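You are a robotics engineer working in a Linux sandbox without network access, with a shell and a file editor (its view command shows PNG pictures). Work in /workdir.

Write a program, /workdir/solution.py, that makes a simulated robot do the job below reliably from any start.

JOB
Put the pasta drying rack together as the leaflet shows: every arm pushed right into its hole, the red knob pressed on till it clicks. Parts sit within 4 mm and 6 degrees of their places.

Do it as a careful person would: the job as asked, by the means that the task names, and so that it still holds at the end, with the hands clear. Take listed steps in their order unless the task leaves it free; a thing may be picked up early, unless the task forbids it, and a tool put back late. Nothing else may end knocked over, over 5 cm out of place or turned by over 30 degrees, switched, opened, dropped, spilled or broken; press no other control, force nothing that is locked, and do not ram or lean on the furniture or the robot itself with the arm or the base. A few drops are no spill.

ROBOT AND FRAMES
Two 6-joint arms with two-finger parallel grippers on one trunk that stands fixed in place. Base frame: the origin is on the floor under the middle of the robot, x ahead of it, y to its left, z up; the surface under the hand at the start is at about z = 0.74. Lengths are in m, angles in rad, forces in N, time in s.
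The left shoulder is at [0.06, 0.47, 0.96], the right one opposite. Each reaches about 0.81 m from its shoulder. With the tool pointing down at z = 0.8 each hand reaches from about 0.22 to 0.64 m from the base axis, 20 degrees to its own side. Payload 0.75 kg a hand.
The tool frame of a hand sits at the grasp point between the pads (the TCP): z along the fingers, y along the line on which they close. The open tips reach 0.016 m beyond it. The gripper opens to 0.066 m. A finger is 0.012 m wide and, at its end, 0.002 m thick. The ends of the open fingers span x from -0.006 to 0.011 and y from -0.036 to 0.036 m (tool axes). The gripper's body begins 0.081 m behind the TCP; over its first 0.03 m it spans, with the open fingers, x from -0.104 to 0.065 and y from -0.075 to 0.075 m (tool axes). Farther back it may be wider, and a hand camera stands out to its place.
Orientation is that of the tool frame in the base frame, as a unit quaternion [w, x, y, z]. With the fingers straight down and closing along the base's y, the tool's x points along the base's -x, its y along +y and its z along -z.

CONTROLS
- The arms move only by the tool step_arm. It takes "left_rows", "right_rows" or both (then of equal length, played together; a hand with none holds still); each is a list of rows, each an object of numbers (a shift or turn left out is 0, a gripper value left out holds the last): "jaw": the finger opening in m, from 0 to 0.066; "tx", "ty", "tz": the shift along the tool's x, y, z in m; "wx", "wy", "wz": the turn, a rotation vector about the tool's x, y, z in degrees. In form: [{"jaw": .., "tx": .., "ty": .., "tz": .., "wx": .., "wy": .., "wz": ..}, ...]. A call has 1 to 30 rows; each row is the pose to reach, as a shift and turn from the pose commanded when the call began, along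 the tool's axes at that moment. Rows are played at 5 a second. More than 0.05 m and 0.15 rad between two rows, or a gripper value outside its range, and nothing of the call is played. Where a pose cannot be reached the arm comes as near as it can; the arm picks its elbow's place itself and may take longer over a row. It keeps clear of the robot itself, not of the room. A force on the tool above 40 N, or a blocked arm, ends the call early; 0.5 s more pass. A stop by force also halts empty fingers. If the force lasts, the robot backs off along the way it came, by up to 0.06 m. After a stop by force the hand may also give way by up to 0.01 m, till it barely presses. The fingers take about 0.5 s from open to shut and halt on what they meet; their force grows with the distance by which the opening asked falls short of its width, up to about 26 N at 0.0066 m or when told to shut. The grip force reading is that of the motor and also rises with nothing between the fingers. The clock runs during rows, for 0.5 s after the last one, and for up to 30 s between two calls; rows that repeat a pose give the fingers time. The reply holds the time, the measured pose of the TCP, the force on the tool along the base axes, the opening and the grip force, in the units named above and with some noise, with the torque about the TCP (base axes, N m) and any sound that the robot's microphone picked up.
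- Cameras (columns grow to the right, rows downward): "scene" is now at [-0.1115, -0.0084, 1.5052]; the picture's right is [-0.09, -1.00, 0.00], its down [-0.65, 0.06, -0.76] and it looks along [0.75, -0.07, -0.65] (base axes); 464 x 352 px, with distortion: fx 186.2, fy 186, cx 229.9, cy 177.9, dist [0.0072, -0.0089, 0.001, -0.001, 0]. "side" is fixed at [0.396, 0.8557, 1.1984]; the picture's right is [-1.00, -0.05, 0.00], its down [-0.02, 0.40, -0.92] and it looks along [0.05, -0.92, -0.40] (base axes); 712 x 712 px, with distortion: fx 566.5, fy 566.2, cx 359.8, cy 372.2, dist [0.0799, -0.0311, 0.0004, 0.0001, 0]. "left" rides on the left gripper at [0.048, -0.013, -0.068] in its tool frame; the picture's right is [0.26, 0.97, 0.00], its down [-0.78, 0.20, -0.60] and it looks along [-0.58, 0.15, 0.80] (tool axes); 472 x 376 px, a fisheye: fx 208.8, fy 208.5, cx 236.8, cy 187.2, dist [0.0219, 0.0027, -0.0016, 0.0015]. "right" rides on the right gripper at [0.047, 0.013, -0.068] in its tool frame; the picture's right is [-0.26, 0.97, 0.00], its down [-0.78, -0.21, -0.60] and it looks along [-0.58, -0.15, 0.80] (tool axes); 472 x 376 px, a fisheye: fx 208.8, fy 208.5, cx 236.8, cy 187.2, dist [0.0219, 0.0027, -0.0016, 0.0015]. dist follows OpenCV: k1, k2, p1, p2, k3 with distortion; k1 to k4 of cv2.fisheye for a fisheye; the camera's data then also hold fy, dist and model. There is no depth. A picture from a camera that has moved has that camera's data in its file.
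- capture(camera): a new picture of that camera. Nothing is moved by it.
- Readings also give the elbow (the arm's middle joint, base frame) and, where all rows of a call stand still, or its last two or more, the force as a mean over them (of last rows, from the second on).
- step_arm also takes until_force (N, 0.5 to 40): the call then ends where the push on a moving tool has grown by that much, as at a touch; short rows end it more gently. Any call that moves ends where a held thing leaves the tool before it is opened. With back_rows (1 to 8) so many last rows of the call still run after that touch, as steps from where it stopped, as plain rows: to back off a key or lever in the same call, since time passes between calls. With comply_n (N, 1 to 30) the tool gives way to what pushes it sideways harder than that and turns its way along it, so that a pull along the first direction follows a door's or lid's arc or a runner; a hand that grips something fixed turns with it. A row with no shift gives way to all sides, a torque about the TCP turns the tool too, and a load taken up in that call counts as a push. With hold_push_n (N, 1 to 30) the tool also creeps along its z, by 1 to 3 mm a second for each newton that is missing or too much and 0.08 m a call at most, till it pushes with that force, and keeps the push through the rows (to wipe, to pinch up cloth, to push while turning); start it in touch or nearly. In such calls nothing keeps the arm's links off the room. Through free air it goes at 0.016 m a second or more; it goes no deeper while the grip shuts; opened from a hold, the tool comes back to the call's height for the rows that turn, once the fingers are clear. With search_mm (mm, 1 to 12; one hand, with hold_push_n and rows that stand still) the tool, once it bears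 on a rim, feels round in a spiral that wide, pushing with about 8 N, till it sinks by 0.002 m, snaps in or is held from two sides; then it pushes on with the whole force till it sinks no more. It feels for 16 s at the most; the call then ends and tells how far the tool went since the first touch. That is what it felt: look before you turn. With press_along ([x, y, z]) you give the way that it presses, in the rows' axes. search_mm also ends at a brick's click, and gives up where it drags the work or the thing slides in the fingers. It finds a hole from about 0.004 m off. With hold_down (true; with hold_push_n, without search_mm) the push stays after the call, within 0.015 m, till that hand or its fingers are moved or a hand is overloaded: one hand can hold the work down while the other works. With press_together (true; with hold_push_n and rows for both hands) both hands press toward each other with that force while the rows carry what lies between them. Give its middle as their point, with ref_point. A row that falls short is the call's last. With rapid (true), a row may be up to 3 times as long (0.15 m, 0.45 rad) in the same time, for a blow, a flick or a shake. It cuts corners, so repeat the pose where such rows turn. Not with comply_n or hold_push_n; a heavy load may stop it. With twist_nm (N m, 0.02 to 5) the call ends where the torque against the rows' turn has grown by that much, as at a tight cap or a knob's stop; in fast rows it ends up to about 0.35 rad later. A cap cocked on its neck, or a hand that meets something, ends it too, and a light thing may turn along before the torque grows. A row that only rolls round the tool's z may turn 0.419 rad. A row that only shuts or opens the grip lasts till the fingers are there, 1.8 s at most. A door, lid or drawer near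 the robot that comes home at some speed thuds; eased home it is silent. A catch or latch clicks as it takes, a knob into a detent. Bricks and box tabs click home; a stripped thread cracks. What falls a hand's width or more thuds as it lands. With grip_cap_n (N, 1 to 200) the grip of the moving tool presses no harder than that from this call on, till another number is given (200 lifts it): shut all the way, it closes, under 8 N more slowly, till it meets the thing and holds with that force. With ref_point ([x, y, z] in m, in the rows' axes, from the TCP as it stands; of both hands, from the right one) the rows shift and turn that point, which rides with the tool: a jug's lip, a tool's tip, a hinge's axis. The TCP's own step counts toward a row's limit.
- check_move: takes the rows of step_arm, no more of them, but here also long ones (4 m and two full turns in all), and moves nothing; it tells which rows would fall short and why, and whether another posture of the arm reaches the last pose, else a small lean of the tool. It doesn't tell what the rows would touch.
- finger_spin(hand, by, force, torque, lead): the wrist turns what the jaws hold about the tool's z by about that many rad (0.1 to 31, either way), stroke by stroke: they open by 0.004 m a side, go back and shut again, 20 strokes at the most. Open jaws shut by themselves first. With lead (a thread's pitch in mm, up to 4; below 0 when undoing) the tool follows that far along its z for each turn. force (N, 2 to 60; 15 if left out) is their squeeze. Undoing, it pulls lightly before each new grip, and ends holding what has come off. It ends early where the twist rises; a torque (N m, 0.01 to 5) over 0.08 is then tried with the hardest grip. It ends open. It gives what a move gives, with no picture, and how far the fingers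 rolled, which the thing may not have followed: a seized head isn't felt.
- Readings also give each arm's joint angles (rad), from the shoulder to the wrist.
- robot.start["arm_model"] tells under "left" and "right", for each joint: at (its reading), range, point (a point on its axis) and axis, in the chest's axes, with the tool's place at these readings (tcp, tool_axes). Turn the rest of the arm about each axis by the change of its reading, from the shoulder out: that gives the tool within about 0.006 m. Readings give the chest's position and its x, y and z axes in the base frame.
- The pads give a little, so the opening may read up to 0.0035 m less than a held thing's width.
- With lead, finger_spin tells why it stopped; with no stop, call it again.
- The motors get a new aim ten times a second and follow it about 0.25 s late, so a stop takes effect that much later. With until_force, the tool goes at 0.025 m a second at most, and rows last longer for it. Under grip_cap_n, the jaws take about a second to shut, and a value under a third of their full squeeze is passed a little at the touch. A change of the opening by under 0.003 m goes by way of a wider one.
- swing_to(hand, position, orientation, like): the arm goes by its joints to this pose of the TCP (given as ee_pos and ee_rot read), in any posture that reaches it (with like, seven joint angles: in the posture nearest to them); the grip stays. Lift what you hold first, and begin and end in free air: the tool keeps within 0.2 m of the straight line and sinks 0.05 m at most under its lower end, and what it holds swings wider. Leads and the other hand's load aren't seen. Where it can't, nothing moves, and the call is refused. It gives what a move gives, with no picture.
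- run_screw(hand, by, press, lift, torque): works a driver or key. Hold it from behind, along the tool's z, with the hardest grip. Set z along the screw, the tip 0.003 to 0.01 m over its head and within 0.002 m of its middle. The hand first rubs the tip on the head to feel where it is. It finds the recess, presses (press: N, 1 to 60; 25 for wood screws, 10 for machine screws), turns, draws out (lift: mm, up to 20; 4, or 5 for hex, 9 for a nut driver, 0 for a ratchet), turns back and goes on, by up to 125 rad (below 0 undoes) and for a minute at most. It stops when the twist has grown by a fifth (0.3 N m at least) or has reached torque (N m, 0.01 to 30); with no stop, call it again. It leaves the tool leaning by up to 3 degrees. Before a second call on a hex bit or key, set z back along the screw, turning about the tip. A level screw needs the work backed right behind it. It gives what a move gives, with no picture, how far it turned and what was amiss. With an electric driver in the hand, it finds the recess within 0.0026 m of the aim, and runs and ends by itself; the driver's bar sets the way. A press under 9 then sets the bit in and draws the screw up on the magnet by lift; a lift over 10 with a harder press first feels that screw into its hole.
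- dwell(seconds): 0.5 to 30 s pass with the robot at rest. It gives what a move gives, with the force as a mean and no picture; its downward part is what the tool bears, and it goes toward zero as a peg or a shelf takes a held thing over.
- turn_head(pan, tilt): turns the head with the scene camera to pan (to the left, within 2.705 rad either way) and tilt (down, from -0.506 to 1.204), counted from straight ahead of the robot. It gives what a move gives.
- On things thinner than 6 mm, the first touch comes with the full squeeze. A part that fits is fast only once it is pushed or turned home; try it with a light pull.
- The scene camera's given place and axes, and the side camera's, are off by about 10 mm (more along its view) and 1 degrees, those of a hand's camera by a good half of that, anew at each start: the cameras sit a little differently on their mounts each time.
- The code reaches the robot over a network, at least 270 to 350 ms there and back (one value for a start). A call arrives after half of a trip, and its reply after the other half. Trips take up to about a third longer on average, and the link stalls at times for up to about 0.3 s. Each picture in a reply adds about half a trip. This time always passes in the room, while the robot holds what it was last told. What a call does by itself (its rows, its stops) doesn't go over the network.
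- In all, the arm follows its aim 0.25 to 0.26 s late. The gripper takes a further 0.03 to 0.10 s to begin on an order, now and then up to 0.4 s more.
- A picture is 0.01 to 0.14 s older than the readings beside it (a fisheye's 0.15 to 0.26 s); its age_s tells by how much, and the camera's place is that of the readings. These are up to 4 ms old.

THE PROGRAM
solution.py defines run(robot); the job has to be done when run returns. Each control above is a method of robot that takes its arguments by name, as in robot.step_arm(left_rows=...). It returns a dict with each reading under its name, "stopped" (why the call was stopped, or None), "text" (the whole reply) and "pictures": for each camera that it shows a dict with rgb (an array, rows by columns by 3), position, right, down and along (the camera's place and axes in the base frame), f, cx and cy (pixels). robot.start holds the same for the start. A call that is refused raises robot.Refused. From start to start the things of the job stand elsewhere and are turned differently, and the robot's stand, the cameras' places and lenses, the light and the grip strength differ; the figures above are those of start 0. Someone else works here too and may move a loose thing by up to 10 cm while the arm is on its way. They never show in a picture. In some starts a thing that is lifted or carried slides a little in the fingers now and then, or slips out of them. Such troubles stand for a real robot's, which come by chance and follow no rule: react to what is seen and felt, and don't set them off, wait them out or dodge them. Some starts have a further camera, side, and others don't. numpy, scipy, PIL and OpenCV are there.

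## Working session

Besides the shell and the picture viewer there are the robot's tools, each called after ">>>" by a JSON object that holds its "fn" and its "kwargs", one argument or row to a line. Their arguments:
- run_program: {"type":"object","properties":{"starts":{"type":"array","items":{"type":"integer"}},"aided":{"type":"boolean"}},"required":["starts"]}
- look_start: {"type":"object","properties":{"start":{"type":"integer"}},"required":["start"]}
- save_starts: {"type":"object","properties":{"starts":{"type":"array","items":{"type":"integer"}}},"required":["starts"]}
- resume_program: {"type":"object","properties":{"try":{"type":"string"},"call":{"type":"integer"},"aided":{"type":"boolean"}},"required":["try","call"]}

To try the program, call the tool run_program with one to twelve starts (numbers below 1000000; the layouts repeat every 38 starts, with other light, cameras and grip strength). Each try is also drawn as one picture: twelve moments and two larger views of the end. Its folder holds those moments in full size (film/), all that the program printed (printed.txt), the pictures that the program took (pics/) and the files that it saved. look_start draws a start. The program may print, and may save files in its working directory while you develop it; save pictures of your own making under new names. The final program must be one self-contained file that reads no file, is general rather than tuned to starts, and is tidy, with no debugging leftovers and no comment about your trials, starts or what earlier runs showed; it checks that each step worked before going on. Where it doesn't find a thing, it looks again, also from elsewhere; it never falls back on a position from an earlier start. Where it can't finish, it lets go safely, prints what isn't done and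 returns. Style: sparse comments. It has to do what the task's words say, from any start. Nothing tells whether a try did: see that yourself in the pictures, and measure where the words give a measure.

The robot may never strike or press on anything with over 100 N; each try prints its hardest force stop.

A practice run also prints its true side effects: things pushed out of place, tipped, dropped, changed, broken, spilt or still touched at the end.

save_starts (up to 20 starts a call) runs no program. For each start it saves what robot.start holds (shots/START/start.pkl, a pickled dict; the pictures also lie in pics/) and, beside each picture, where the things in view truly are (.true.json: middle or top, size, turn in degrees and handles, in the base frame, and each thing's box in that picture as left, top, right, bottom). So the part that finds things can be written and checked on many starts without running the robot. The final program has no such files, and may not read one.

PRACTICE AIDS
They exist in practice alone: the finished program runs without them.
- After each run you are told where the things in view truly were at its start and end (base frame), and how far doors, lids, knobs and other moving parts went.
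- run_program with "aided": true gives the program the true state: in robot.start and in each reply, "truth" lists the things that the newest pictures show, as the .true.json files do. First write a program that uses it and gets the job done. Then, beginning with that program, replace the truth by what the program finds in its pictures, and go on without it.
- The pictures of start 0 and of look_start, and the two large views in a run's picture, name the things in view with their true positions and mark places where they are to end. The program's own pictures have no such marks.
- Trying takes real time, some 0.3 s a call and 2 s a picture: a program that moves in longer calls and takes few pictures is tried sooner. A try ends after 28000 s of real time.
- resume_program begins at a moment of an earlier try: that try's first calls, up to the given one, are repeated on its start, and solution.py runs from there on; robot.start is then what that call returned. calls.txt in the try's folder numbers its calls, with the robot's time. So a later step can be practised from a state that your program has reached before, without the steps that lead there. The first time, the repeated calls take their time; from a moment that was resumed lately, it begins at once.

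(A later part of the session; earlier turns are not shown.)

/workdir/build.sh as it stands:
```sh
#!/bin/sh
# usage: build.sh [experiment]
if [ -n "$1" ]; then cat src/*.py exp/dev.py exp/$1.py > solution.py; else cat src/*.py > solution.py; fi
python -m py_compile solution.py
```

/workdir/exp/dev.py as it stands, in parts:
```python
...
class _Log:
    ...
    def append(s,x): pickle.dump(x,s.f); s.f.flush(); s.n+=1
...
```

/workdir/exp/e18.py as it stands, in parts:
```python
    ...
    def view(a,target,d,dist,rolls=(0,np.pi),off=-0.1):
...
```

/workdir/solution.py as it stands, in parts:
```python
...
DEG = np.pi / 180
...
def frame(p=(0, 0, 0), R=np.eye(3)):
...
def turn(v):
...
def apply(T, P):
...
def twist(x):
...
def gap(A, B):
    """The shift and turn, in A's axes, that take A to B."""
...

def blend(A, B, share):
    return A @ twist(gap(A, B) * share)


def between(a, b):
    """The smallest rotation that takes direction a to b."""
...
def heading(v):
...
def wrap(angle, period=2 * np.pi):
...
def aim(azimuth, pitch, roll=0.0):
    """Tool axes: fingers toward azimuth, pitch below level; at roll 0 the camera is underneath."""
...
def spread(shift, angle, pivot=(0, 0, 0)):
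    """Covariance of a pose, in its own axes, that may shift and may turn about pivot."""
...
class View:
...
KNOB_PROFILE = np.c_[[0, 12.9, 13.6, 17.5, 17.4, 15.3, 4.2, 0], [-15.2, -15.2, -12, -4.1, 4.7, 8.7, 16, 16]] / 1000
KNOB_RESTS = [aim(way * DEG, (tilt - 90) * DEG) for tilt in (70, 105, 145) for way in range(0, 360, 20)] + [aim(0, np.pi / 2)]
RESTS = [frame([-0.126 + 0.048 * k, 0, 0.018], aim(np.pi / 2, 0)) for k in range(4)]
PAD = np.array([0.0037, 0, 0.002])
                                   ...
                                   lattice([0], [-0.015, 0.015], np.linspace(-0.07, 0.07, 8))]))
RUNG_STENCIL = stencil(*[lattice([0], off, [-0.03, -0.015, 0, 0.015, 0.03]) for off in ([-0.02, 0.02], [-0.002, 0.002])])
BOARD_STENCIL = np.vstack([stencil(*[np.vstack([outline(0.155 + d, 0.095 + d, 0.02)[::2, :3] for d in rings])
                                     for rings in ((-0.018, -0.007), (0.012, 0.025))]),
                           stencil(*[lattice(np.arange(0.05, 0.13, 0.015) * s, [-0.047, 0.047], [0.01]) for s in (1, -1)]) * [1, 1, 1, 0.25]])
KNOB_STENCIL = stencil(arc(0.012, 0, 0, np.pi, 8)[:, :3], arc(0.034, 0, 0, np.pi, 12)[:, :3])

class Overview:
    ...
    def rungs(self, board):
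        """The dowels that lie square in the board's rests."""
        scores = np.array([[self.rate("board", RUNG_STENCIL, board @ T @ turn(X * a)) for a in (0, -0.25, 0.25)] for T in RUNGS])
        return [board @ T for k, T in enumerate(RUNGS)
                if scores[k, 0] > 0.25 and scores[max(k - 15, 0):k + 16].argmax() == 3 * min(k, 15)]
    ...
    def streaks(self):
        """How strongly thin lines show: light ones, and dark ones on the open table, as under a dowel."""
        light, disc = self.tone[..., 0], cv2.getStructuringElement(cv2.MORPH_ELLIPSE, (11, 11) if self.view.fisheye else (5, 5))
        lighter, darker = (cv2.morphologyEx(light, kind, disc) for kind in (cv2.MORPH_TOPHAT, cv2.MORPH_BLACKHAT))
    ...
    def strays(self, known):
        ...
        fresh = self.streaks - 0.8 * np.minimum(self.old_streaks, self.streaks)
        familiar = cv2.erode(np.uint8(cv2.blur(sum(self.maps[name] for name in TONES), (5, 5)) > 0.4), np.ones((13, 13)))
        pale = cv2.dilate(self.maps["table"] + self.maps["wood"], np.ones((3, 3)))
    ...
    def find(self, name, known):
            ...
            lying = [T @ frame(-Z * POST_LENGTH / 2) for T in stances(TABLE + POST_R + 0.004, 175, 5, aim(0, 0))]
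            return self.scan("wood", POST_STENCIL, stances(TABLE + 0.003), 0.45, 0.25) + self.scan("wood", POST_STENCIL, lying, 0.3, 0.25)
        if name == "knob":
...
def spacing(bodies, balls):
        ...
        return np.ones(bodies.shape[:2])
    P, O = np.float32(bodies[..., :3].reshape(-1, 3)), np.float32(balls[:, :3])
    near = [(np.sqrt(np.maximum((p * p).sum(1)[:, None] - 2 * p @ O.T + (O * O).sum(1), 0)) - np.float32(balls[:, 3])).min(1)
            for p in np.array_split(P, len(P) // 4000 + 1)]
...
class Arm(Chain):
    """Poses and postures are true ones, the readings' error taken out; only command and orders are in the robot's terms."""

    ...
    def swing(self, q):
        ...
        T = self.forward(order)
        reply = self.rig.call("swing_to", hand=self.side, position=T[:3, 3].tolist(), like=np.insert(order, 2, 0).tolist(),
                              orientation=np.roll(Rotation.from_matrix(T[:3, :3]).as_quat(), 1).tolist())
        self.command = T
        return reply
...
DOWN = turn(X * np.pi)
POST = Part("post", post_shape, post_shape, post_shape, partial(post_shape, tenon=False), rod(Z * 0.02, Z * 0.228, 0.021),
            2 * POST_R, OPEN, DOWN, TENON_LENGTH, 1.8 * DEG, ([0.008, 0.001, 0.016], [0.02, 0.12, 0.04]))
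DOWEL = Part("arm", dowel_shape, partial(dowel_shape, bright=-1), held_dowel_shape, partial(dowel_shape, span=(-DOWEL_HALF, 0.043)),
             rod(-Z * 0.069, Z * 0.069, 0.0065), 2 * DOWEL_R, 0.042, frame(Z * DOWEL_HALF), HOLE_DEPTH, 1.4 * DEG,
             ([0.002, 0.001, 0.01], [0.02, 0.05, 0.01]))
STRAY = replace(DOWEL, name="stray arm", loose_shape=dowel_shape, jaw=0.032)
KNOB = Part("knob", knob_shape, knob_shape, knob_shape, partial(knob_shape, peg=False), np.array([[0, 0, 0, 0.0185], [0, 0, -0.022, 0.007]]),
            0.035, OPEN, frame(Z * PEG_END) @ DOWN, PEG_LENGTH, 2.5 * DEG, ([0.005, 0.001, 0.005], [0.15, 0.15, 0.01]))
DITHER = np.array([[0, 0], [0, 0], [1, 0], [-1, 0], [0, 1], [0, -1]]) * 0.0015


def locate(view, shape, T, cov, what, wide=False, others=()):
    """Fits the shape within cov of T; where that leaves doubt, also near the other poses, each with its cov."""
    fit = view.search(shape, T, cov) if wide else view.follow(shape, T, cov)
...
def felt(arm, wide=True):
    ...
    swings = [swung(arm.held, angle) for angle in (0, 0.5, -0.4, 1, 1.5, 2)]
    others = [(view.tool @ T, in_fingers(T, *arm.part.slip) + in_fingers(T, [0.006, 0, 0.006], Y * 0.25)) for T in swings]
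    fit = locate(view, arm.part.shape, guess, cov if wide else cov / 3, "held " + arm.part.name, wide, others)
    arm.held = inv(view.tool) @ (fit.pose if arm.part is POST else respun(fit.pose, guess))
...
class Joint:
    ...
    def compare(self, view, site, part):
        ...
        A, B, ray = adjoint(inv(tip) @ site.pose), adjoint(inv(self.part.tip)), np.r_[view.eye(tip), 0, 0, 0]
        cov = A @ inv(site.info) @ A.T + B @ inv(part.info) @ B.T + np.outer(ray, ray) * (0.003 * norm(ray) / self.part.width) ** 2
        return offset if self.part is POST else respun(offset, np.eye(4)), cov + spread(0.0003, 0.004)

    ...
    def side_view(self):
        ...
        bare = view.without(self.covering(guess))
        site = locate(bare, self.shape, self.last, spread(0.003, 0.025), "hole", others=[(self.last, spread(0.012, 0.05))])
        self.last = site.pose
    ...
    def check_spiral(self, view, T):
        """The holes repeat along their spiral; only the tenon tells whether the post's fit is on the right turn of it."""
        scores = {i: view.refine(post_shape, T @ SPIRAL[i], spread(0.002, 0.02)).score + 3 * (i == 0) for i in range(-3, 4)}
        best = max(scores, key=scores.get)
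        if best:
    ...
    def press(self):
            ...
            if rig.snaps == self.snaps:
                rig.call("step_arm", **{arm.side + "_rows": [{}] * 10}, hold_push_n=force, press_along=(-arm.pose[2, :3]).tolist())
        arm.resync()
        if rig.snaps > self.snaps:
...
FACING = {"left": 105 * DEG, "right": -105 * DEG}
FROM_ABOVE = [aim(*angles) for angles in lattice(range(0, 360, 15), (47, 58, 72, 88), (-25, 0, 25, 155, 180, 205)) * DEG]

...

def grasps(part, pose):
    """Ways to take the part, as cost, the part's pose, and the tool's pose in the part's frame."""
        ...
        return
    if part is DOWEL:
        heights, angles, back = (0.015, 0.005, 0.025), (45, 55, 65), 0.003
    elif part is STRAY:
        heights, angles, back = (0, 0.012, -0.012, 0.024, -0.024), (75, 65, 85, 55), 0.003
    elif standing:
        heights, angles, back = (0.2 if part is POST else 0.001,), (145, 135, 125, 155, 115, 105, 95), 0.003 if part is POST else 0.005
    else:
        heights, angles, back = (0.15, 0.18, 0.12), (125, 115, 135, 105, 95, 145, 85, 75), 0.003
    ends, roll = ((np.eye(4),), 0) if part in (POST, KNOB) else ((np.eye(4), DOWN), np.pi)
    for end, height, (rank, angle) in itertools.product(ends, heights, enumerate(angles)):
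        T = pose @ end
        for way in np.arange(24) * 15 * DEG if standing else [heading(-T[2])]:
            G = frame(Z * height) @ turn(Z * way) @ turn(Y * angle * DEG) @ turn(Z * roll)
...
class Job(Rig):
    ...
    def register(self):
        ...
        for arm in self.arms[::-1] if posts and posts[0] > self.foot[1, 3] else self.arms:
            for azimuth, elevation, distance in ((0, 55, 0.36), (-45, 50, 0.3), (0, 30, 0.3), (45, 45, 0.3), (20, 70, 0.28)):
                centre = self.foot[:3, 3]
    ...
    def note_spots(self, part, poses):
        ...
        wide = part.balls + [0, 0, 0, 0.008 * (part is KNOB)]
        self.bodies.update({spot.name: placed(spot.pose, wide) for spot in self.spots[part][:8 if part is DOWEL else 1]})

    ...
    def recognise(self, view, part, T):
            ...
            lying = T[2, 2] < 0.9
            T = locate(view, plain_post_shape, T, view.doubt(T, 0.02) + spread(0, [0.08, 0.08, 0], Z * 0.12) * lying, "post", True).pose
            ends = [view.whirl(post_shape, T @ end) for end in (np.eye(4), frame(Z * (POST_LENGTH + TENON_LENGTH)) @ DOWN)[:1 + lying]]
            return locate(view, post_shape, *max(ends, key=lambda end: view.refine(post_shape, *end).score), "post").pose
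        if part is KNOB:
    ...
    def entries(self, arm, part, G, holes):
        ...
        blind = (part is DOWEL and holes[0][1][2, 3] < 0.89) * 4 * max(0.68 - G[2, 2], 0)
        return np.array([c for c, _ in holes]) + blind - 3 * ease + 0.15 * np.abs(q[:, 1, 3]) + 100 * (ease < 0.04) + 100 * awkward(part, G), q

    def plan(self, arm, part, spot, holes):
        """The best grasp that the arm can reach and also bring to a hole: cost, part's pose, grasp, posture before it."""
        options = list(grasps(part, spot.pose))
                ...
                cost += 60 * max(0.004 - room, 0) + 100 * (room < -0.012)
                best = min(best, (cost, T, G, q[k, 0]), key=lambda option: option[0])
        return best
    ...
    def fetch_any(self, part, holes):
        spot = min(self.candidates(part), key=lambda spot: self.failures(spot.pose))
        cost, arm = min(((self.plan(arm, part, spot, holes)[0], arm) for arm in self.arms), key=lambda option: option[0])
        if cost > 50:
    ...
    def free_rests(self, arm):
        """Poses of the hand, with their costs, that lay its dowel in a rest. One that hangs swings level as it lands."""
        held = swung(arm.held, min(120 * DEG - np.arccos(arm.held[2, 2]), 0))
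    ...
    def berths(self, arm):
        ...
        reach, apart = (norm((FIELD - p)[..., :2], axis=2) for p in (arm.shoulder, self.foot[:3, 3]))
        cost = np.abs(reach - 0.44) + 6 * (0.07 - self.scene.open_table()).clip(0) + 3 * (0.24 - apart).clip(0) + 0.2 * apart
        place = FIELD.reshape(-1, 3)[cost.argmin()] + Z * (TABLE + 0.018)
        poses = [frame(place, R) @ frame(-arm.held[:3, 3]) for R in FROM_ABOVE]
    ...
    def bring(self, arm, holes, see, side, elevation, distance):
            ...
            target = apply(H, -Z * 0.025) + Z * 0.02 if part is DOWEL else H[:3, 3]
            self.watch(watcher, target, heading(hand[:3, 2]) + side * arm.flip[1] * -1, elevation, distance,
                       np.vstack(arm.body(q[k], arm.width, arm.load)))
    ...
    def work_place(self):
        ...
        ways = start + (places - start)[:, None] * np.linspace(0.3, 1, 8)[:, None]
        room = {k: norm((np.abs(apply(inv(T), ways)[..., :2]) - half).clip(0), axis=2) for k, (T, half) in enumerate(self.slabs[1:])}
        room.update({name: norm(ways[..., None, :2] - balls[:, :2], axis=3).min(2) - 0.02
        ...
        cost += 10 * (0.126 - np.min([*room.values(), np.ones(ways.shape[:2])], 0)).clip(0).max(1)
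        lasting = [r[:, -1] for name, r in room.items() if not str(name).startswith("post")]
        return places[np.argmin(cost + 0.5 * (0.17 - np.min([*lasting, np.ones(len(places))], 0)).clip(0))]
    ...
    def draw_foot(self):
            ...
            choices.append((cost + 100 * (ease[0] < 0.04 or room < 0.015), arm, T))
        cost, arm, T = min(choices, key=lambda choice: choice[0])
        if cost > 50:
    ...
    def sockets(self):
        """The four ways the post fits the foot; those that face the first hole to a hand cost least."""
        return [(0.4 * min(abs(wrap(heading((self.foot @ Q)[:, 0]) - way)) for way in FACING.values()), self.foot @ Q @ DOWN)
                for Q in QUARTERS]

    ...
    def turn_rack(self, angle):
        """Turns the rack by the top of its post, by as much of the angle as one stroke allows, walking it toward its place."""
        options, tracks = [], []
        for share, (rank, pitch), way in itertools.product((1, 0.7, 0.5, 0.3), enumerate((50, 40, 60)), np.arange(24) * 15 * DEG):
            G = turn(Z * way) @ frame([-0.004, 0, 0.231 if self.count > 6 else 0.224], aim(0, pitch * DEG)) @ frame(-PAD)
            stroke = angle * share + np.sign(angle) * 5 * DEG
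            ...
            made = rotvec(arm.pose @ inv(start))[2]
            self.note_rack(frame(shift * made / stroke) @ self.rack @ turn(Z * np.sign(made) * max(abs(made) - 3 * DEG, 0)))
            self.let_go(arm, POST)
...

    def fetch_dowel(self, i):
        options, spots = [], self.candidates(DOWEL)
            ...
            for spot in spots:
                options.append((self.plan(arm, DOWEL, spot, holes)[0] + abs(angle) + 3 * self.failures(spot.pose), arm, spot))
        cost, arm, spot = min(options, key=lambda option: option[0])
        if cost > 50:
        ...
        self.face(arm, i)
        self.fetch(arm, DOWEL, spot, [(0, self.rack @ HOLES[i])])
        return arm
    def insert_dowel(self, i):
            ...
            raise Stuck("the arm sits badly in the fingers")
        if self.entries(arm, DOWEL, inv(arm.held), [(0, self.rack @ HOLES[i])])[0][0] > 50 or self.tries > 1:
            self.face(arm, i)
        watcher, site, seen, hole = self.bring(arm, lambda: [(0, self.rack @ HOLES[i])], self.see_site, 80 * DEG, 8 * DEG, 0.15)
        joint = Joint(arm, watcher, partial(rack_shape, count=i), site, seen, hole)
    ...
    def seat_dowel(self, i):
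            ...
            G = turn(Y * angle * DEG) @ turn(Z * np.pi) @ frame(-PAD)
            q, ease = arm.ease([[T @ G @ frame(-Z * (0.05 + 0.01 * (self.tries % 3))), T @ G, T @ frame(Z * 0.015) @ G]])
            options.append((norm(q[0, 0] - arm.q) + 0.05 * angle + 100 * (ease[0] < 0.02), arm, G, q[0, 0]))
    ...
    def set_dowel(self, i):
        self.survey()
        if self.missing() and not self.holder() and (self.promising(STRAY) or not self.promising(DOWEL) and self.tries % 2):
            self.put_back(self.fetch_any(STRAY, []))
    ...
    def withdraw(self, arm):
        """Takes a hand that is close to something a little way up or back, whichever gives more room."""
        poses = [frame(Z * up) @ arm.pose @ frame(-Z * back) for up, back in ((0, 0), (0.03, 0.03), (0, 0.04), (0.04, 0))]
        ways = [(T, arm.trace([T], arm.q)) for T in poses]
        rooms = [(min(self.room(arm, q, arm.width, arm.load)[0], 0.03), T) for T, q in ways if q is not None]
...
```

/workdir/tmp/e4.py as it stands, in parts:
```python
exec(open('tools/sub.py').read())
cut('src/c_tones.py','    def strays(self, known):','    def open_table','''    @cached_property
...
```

```bash
cd /workdir && rm -rf tmp/src_pre_tidy && cp -r src tmp/src_pre_tidy && cat tools/sub.py && python3 - <<'E'
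exec(open('tools/sub.py').read())
A,S,C,D,E_,F,G=['src/'+n+'.py' for n in 'a_geo c_shapes c_tones d_arm e_rig f_joint g_job'.split()]
sub(A,'''def blend(A, B, share):
    return A @ twist(gap(A, B) * share)


''','')
sub(S,'''for way in range(0, 360, 20)] + [aim(0, np.pi / 2)]''','''for way in range(0, 360, 20)]
KNOB_RESTS += [aim(0, np.pi / 2)]''')
sub(C,'''RUNG_STENCIL = stencil(*[lattice([0], off, [-0.03, -0.015, 0, 0.015, 0.03]) for off in ([-0.02, 0.02], [-0.002, 0.002])])''',
'''RUNG_STENCIL = stencil(*[lattice([0], [-off, off], [-0.03, -0.015, 0, 0.015, 0.03]) for off in (0.02, 0.002)])''')
sub(C,'''BOARD_STENCIL = np.vstack([stencil(*[np.vstack([outline(0.155 + d, 0.095 + d, 0.02)[::2, :3] for d in rings])
                                     for rings in ((-0.018, -0.007), (0.012, 0.025))]),
                           stencil(*[lattice(np.arange(0.05, 0.13, 0.015) * s, [-0.047, 0.047], [0.01]) for s in (1, -1)]) * [1, 1, 1, 0.25]])
''','''RAIL_STENCIL = stencil(*[lattice(np.arange(0.05, 0.13, 0.015) * s, [-0.047, 0.047], [0.01]) for s in (1, -1)])
BOARD_STENCIL = np.vstack([stencil(*[np.vstack([outline(0.155 + d, 0.095 + d, 0.02)[::2, :3] for d in rings])
                                     for rings in ((-0.018, -0.007), (0.012, 0.025))]),
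                           RAIL_STENCIL * [1, 1, 1, 0.25]])
''')
sub(C,'''        scores = np.array([[self.rate("board", RUNG_STENCIL, board @ T @ turn(X * a)) for a in (0, -0.25, 0.25)] for T in RUNGS])''',
'''        scores = np.array([[self.rate("board", RUNG_STENCIL, board @ T @ turn(X * a)) for a in (0, -0.25, 0.25)]
                           for T in RUNGS])''')
sub(C,'''        light, disc = self.tone[..., 0], cv2.getStructuringElement(cv2.MORPH_ELLIPSE, (11, 11) if self.view.fisheye else (5, 5))''',
'''        light = self.tone[..., 0]
        disc = cv2.getStructuringElement(cv2.MORPH_ELLIPSE, (11, 11) if self.view.fisheye else (5, 5))''')
sub(C,'''        familiar = cv2.erode(np.uint8(cv2.blur(sum(self.maps[name] for name in TONES), (5, 5)) > 0.4), np.ones((13, 13)))''',
'''        familiar = cv2.blur(sum(self.maps[name] for name in TONES), (5, 5)) > 0.4
        familiar = cv2.erode(np.uint8(familiar), np.ones((13, 13)))''')
sub(C,'''            return self.scan("wood", POST_STENCIL, stances(TABLE + 0.003), 0.45, 0.25) + self.scan("wood", POST_STENCIL, lying, 0.3, 0.25)''',
'''            return (self.scan("wood", POST_STENCIL, stances(TABLE + 0.003), 0.45, 0.25)
                    + self.scan("wood", POST_STENCIL, lying, 0.3, 0.25))''')
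sub(D,'''    P, O = np.float32(bodies[..., :3].reshape(-1, 3)), np.float32(balls[:, :3])
    near = [(np.sqrt(np.maximum((p * p).sum(1)[:, None] - 2 * p @ O.T + (O * O).sum(1), 0)) - np.float32(balls[:, 3])).min(1)''',
'''    P, C, r = np.float32(bodies[..., :3].reshape(-1, 3)), np.float32(balls[:, :3]), np.float32(balls[:, 3])
    near = [(np.sqrt(np.maximum((p * p).sum(1)[:, None] - 2 * p @ C.T + (C * C).sum(1), 0)) - r).min(1)''')
sub(E_,'''"""Poses and postures are true ones, the readings' error taken out; only command and orders are in the robot's terms."""''',
'''"""Poses and postures have the readings' error taken out; only command and orders are in the robot's terms."""''')
sub(E_,'''        reply = self.rig.call("swing_to", hand=self.side, position=T[:3, 3].tolist(), like=np.insert(order, 2, 0).tolist(),
                              orientation=np.roll(Rotation.from_matrix(T[:3, :3]).as_quat(), 1).tolist())''',
'''        reply = self.rig.call("swing_to", hand=self.side, position=T[:3, 3].tolist(),
                              orientation=np.roll(Rotation.from_matrix(T[:3, :3]).as_quat(), 1).tolist(),
                              like=np.insert(order, 2, 0).tolist())''')
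cut(F,'POST = Part(','DITHER =','''POST = Part("post", post_shape, post_shape, post_shape, partial(post_shape, tenon=False),
            balls=rod(Z * 0.02, Z * 0.228, 0.021), width=2 * POST_R, jaw=OPEN, tip=DOWN,
            depth=TENON_LENGTH, slant=1.8 * DEG, slip=([0.008, 0.001, 0.016], [0.02, 0.12, 0.04]))
DOWEL = Part("arm", dowel_shape, partial(dowel_shape, bright=-1), held_dowel_shape,
             partial(dowel_shape, span=(-DOWEL_HALF, 0.043)),
             balls=rod(-Z * 0.069, Z * 0.069, 0.0065), width=2 * DOWEL_R, jaw=0.042, tip=frame(Z * DOWEL_HALF),
             depth=HOLE_DEPTH, slant=1.4 * DEG, slip=([0.002, 0.001, 0.01], [0.02, 0.05, 0.01]))
STRAY = replace(DOWEL, name="stray arm", loose_shape=dowel_shape, jaw=0.032)
KNOB = Part("knob", knob_shape, knob_shape, knob_shape, partial(knob_shape, peg=False),
            balls=np.array([[0, 0, 0, 0.0185], [0, 0, -0.022, 0.007]]), width=0.035, jaw=OPEN,
            tip=frame(Z * PEG_END) @ DOWN, depth=PEG_LENGTH, slant=2.5 * DEG,
            slip=([0.005, 0.001, 0.005], [0.15, 0.15, 0.01]))
''')
sub(F,'''    others = [(view.tool @ T, in_fingers(T, *arm.part.slip) + in_fingers(T, [0.006, 0, 0.006], Y * 0.25)) for T in swings]''',
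'''    others = [(view.tool @ T, in_fingers(T, *arm.part.slip) + in_fingers(T, [0.006, 0, 0.006], Y * 0.25))
              for T in swings]''')
sub(F,'''        cov = A @ inv(site.info) @ A.T + B @ inv(part.info) @ B.T + np.outer(ray, ray) * (0.003 * norm(ray) / self.part.width) ** 2''',
'''        cov = A @ inv(site.info) @ A.T + B @ inv(part.info) @ B.T
        cov += np.outer(ray, ray) * (0.003 * norm(ray) / self.part.width) ** 2''')
sub(F,'''        site = locate(bare, self.shape, self.last, spread(0.003, 0.025), "hole", others=[(self.last, spread(0.012, 0.05))])''',
'''        shoved = [(self.last, spread(0.012, 0.05))]
        site = locate(bare, self.shape, self.last, spread(0.003, 0.025), "hole", others=shoved)''')
sub(F,'''"""The holes repeat along their spiral; only the tenon tells whether the post's fit is on the right turn of it."""''',
'''"""The holes repeat along their spiral; only the tenon tells which turn of it the post's fit is on."""''')
sub(F,'''        scores = {i: view.refine(post_shape, T @ SPIRAL[i], spread(0.002, 0.02)).score + 3 * (i == 0) for i in range(-3, 4)}
        best = max(scores, key=scores.get)''','''        scores = {i: view.refine(post_shape, T @ SPIRAL[i], spread(0.002, 0.02)).score for i in range(-3, 4)}
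        best = max(scores, key=lambda i: scores[i] + 3 * (i == 0))''')
sub(F,'''                rig.call("step_arm", **{arm.side + "_rows": [{}] * 10}, hold_push_n=force, press_along=(-arm.pose[2, :3]).tolist())''',
'''                rig.call("step_arm", **{arm.side + "_rows": [{}] * 10}, hold_push_n=force,
                         press_along=(-arm.pose[2, :3]).tolist())''')
sub(G,'''FROM_ABOVE = [aim(*angles) for angles in lattice(range(0, 360, 15), (47, 58, 72, 88), (-25, 0, 25, 155, 180, 205)) * DEG]''',
'''FROM_ABOVE = [aim(*angles * DEG)
              for angles in lattice(range(0, 360, 15), (47, 58, 72, 88), (-25, 0, 25, 155, 180, 205))]''')
sub(G,'''    if part is DOWEL:
        heights, angles, back = (0.015, 0.005, 0.025), (45, 55, 65), 0.003
    elif part is STRAY:
        heights, angles, back = (0, 0.012, -0.012, 0.024, -0.024), (75, 65, 85, 55), 0.003
    elif standing:
        heights, angles, back = (0.2 if part is POST else 0.001,), (145, 135, 125, 155, 115, 105, 95), 0.003 if part is POST else 0.005
    else:
        heights, angles, back = (0.15, 0.18, 0.12), (125, 115, 135, 105, 95, 145, 85, 75), 0.003
''','''    if part is DOWEL:
        heights, angles = (0.015, 0.005, 0.025), (45, 55, 65)
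    elif part is STRAY:
        heights, angles = (0, 0.012, -0.012, 0.024, -0.024), (75, 65, 85, 55)
    elif standing:
        heights, angles = (0.2 if part is POST else 0.001,), (145, 135, 125, 155, 115, 105, 95)
    else:
        heights, angles = (0.15, 0.18, 0.12), (125, 115, 135, 105, 95, 145, 85, 75)
    back = 0.005 if part is KNOB else 0.003
''')
sub(G,'''            for azimuth, elevation, distance in ((0, 55, 0.36), (-45, 50, 0.3), (0, 30, 0.3), (45, 45, 0.3), (20, 70, 0.28)):''',
'''            for azimuth, elevation, distance in FOOT_VIEWS:''')
sub(G,'''FROM_ABOVE = [''','''FOOT_VIEWS = (0, 55, 0.36), (-45, 50, 0.3), (0, 30, 0.3), (45, 45, 0.3), (20, 70, 0.28)
FROM_ABOVE = [''')
sub(G,'''        self.bodies.update({spot.name: placed(spot.pose, wide) for spot in self.spots[part][:8 if part is DOWEL else 1]})''',
'''        for spot in self.spots[part][:len(HOLES) if part is DOWEL else 1]:
            self.bodies[spot.name] = placed(spot.pose, wide)''')
sub(G,'''            T = locate(view, plain_post_shape, T, view.doubt(T, 0.02) + spread(0, [0.08, 0.08, 0], Z * 0.12) * lying, "post", True).pose
            ends = [view.whirl(post_shape, T @ end) for end in (np.eye(4), frame(Z * (POST_LENGTH + TENON_LENGTH)) @ DOWN)[:1 + lying]]
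            return locate(view, post_shape, *max(ends, key=lambda end: view.refine(post_shape, *end).score), "post").pose''',
'''            cov = view.doubt(T, 0.02) + spread(0, [0.08, 0.08, 0], Z * 0.12) * lying
            T = locate(view, plain_post_shape, T, cov, "post", True).pose
            ways = [T, T @ frame(Z * (POST_LENGTH + TENON_LENGTH)) @ DOWN] if lying else [T]
            best = max((view.whirl(post_shape, T) for T in ways), key=lambda way: view.refine(post_shape, *way).score)
            return locate(view, post_shape, *best, "post").pose''')
sub(G,'''        return np.array([c for c, _ in holes]) + blind - 3 * ease + 0.15 * np.abs(q[:, 1, 3]) + 100 * (ease < 0.04) + 100 * awkward(part, G), q''',
'''        cost = np.array([cost for cost, _ in holes]) + blind - 3 * ease + 0.15 * np.abs(q[:, 1, 3])
        return cost + 100 * (ease < 0.04) + 100 * awkward(part, G), q''')
sub(G,'''"""The best grasp that the arm can reach and also bring to a hole: cost, part's pose, grasp, posture before it."""''',
'''"""The best grasp that the arm can reach and bring to a hole: cost, part's pose, grasp, posture before it."""''')
sub(G,'''        cost, arm = min(((self.plan(arm, part, spot, holes)[0], arm) for arm in self.arms), key=lambda option: option[0])''',
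'''        cost, arm = cheapest((self.plan(arm, part, spot, holes)[0], arm) for arm in self.arms)''')
sub(G,'''def grasps(part, pose):''','''def cheapest(options):
    return min(options, key=lambda option: option[0])


def grasps(part, pose):''')
sub(G,'best = min(best, (cost, T, G, q[k, 0]), key=lambda option: option[0])','best = cheapest([best, (cost, T, G, q[k, 0])])')
s=open(G).read().replace('min(choices, key=lambda choice: choice[0])','cheapest(choices)').replace('= min(options, key=lambda option: option[0])','= cheapest(options)'); open(G,'w').write(s)
sub(G,'''"""Poses of the hand, with their costs, that lay its dowel in a rest. One that hangs swings level as it lands."""''',
'''"""Poses of the hand, with costs, that lay its dowel in a rest. One that hangs swings level as it lands."""''')
sub(G,'''        cost = np.abs(reach - 0.44) + 6 * (0.07 - self.scene.open_table()).clip(0) + 3 * (0.24 - apart).clip(0) + 0.2 * apart''',
'''        cost = np.abs(reach - 0.44) + 6 * (0.07 - self.scene.open_table()).clip(0)
        cost += 3 * (0.24 - apart).clip(0) + 0.2 * apart''')
sub(G,'''        room = {k: norm((np.abs(apply(inv(T), ways)[..., :2]) - half).clip(0), axis=2) for k, (T, half) in enumerate(self.slabs[1:])}''',
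'''        room = {f"board {k}": norm((np.abs(apply(inv(T), ways)[..., :2]) - half).clip(0), axis=2)
                for k, (T, half) in enumerate(self.slabs[1:])}''')
sub(G,'if not str(name).startswith("post")','if not name.startswith("post")')
sub(G,'''        return [(0.4 * min(abs(wrap(heading((self.foot @ Q)[:, 0]) - way)) for way in FACING.values()), self.foot @ Q @ DOWN)
                for Q in QUARTERS]''','''        return [(0.4 * min(abs(wrap(heading(T[:, 0]) - way)) for way in FACING.values()), T @ DOWN)
                for T in (self.foot @ Q for Q in QUARTERS)]''')
sub(G,'''"""Turns the rack by the top of its post, by as much of the angle as one stroke allows, walking it toward its place."""''',
'''"""Turns the rack by the top of its post, as far as one stroke allows, and walks it toward its place."""''')
sub(G,'''        options, tracks = [], []
        for share, (rank, pitch), way in itertools.product((1, 0.7, 0.5, 0.3), enumerate((50, 40, 60)), np.arange(24) * 15 * DEG):
            G = turn(Z * way) @ frame([-0.004, 0, 0.231 if self.count > 6 else 0.224], aim(0, pitch * DEG)) @ frame(-PAD)''',
'''        options, tracks, height = [], [], 0.231 if self.count > 6 else 0.224
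        for share, (rank, pitch), way in itertools.product((1, 0.7, 0.5, 0.3), enumerate((50, 40, 60)), ALL_ROUND):
            G = turn(Z * way) @ frame([-0.004, 0, height], aim(0, pitch * DEG)) @ frame(-PAD)''')
s=open(G).read().replace('np.arange(24) * 15 * DEG','ALL_ROUND'); open(G,'w').write(s)
sub(G,'FOOT_VIEWS = (','ALL_ROUND = np.arange(24) * 15 * DEG\nFOOT_VIEWS = (')
sub(G,'''            self.note_rack(frame(shift * made / stroke) @ self.rack @ turn(Z * np.sign(made) * max(abs(made) - 3 * DEG, 0)))''',
'''            followed = np.sign(made) * max(abs(made) - 3 * DEG, 0)
            self.note_rack(frame(shift * made / stroke) @ self.rack @ turn(Z * followed))''')
sub(G,'''                options.append((self.plan(arm, DOWEL, spot, holes)[0] + abs(angle) + 3 * self.failures(spot.pose), arm, spot))''',
'''                cost = self.plan(arm, DOWEL, spot, holes)[0] + abs(angle) + 3 * self.failures(spot.pose)
                options.append((cost, arm, spot))''')
sub(G,'''        if self.entries(arm, DOWEL, inv(arm.held), [(0, self.rack @ HOLES[i])])[0][0] > 50 or self.tries > 1:''',
'''        if self.entries(arm, DOWEL, inv(arm.held), self.bores(i))[0][0] > 50 or self.tries > 1:''')
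sub(G,'''        watcher, site, seen, hole = self.bring(arm, lambda: [(0, self.rack @ HOLES[i])], self.see_site, 80 * DEG, 8 * DEG, 0.15)''',
'''        watcher, site, seen, hole = self.bring(arm, partial(self.bores, i), self.see_site, 80 * DEG, 8 * DEG, 0.15)''')
sub(G,'''self.fetch(arm, DOWEL, spot, [(0, self.rack @ HOLES[i])])''','''self.fetch(arm, DOWEL, spot, self.bores(i))''')
sub(G,'''    def fetch_dowel(self, i):''','''    def bores(self, i):
        return [(0, self.rack @ HOLES[i])]

    def fetch_dowel(self, i):''')
sub(G,'''            q, ease = arm.ease([[T @ G @ frame(-Z * (0.05 + 0.01 * (self.tries % 3))), T @ G, T @ frame(Z * 0.015) @ G]])''',
'''            back = 0.05 + 0.01 * (self.tries % 3)
            q, ease = arm.ease([[T @ G @ frame(-Z * back), T @ G, T @ frame(Z * 0.015) @ G]])''')
sub(G,'''        if self.missing() and not self.holder() and (self.promising(STRAY) or not self.promising(DOWEL) and self.tries % 2):''',
'''        worth_seeking = self.promising(STRAY) or (not self.promising(DOWEL) and self.tries % 2)
        if self.missing() and not self.holder() and worth_seeking:''')
sub(G,'''        poses = [frame(Z * up) @ arm.pose @ frame(-Z * back) for up, back in ((0, 0), (0.03, 0.03), (0, 0.04), (0.04, 0))]''',
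'''        poses = [frame(Z * up) @ arm.pose @ frame(-Z * back)
                 for up, back in ((0, 0), (0.03, 0.03), (0, 0.04), (0.04, 0))]''')
sub(G,'side * arm.flip[1] * -1,','side * watcher.flip[1],')
E
./build.sh; python3 tools/lint.py; awk 'length>120' solution.py; grep -n "cheapest" solution.py
```

```text
def sub(f,a,b,n=1):
    f='/workdir/'+f; s=open(f).read(); assert s.count(a)>=1,(f,a); assert n==0 or s.count(a)==n,(f,a,s.count(a)); open(f,'w').write(s.replace(a,b))
def cut(f,a,b,new):
    f='/workdir/'+f; s=open(f).read(); i=s.index(a); j=len(s) if b is None else s.index(b,i+1); open(f,'w').write(s[:i]+new+s[j:])
unused def run
1291:def cheapest(options):
1545:                best = cheapest([best, (cost, T, G, q[k, 0])])
1597:        cost, arm = cheapest((self.plan(arm, part, spot, holes)[0], arm) for arm in self.arms)
1715:        cost, arm, T = cheapest(choices)
1766:        _, arm, q, G, stroke = cheapest(choices)
1821:        cost, arm, spot = cheapest(options)
1858:        cost, arm, G, q = cheapest(options)
```

```bash
cd /workdir && ./build.sh full && rm -rf tmp/src_057 && cp -r src tmp/src_057 && df -h /workdir | tail -1 && du -sh runs
```

```text
/dev/vda        252G   21G   61G  26% /
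19G	runs
```

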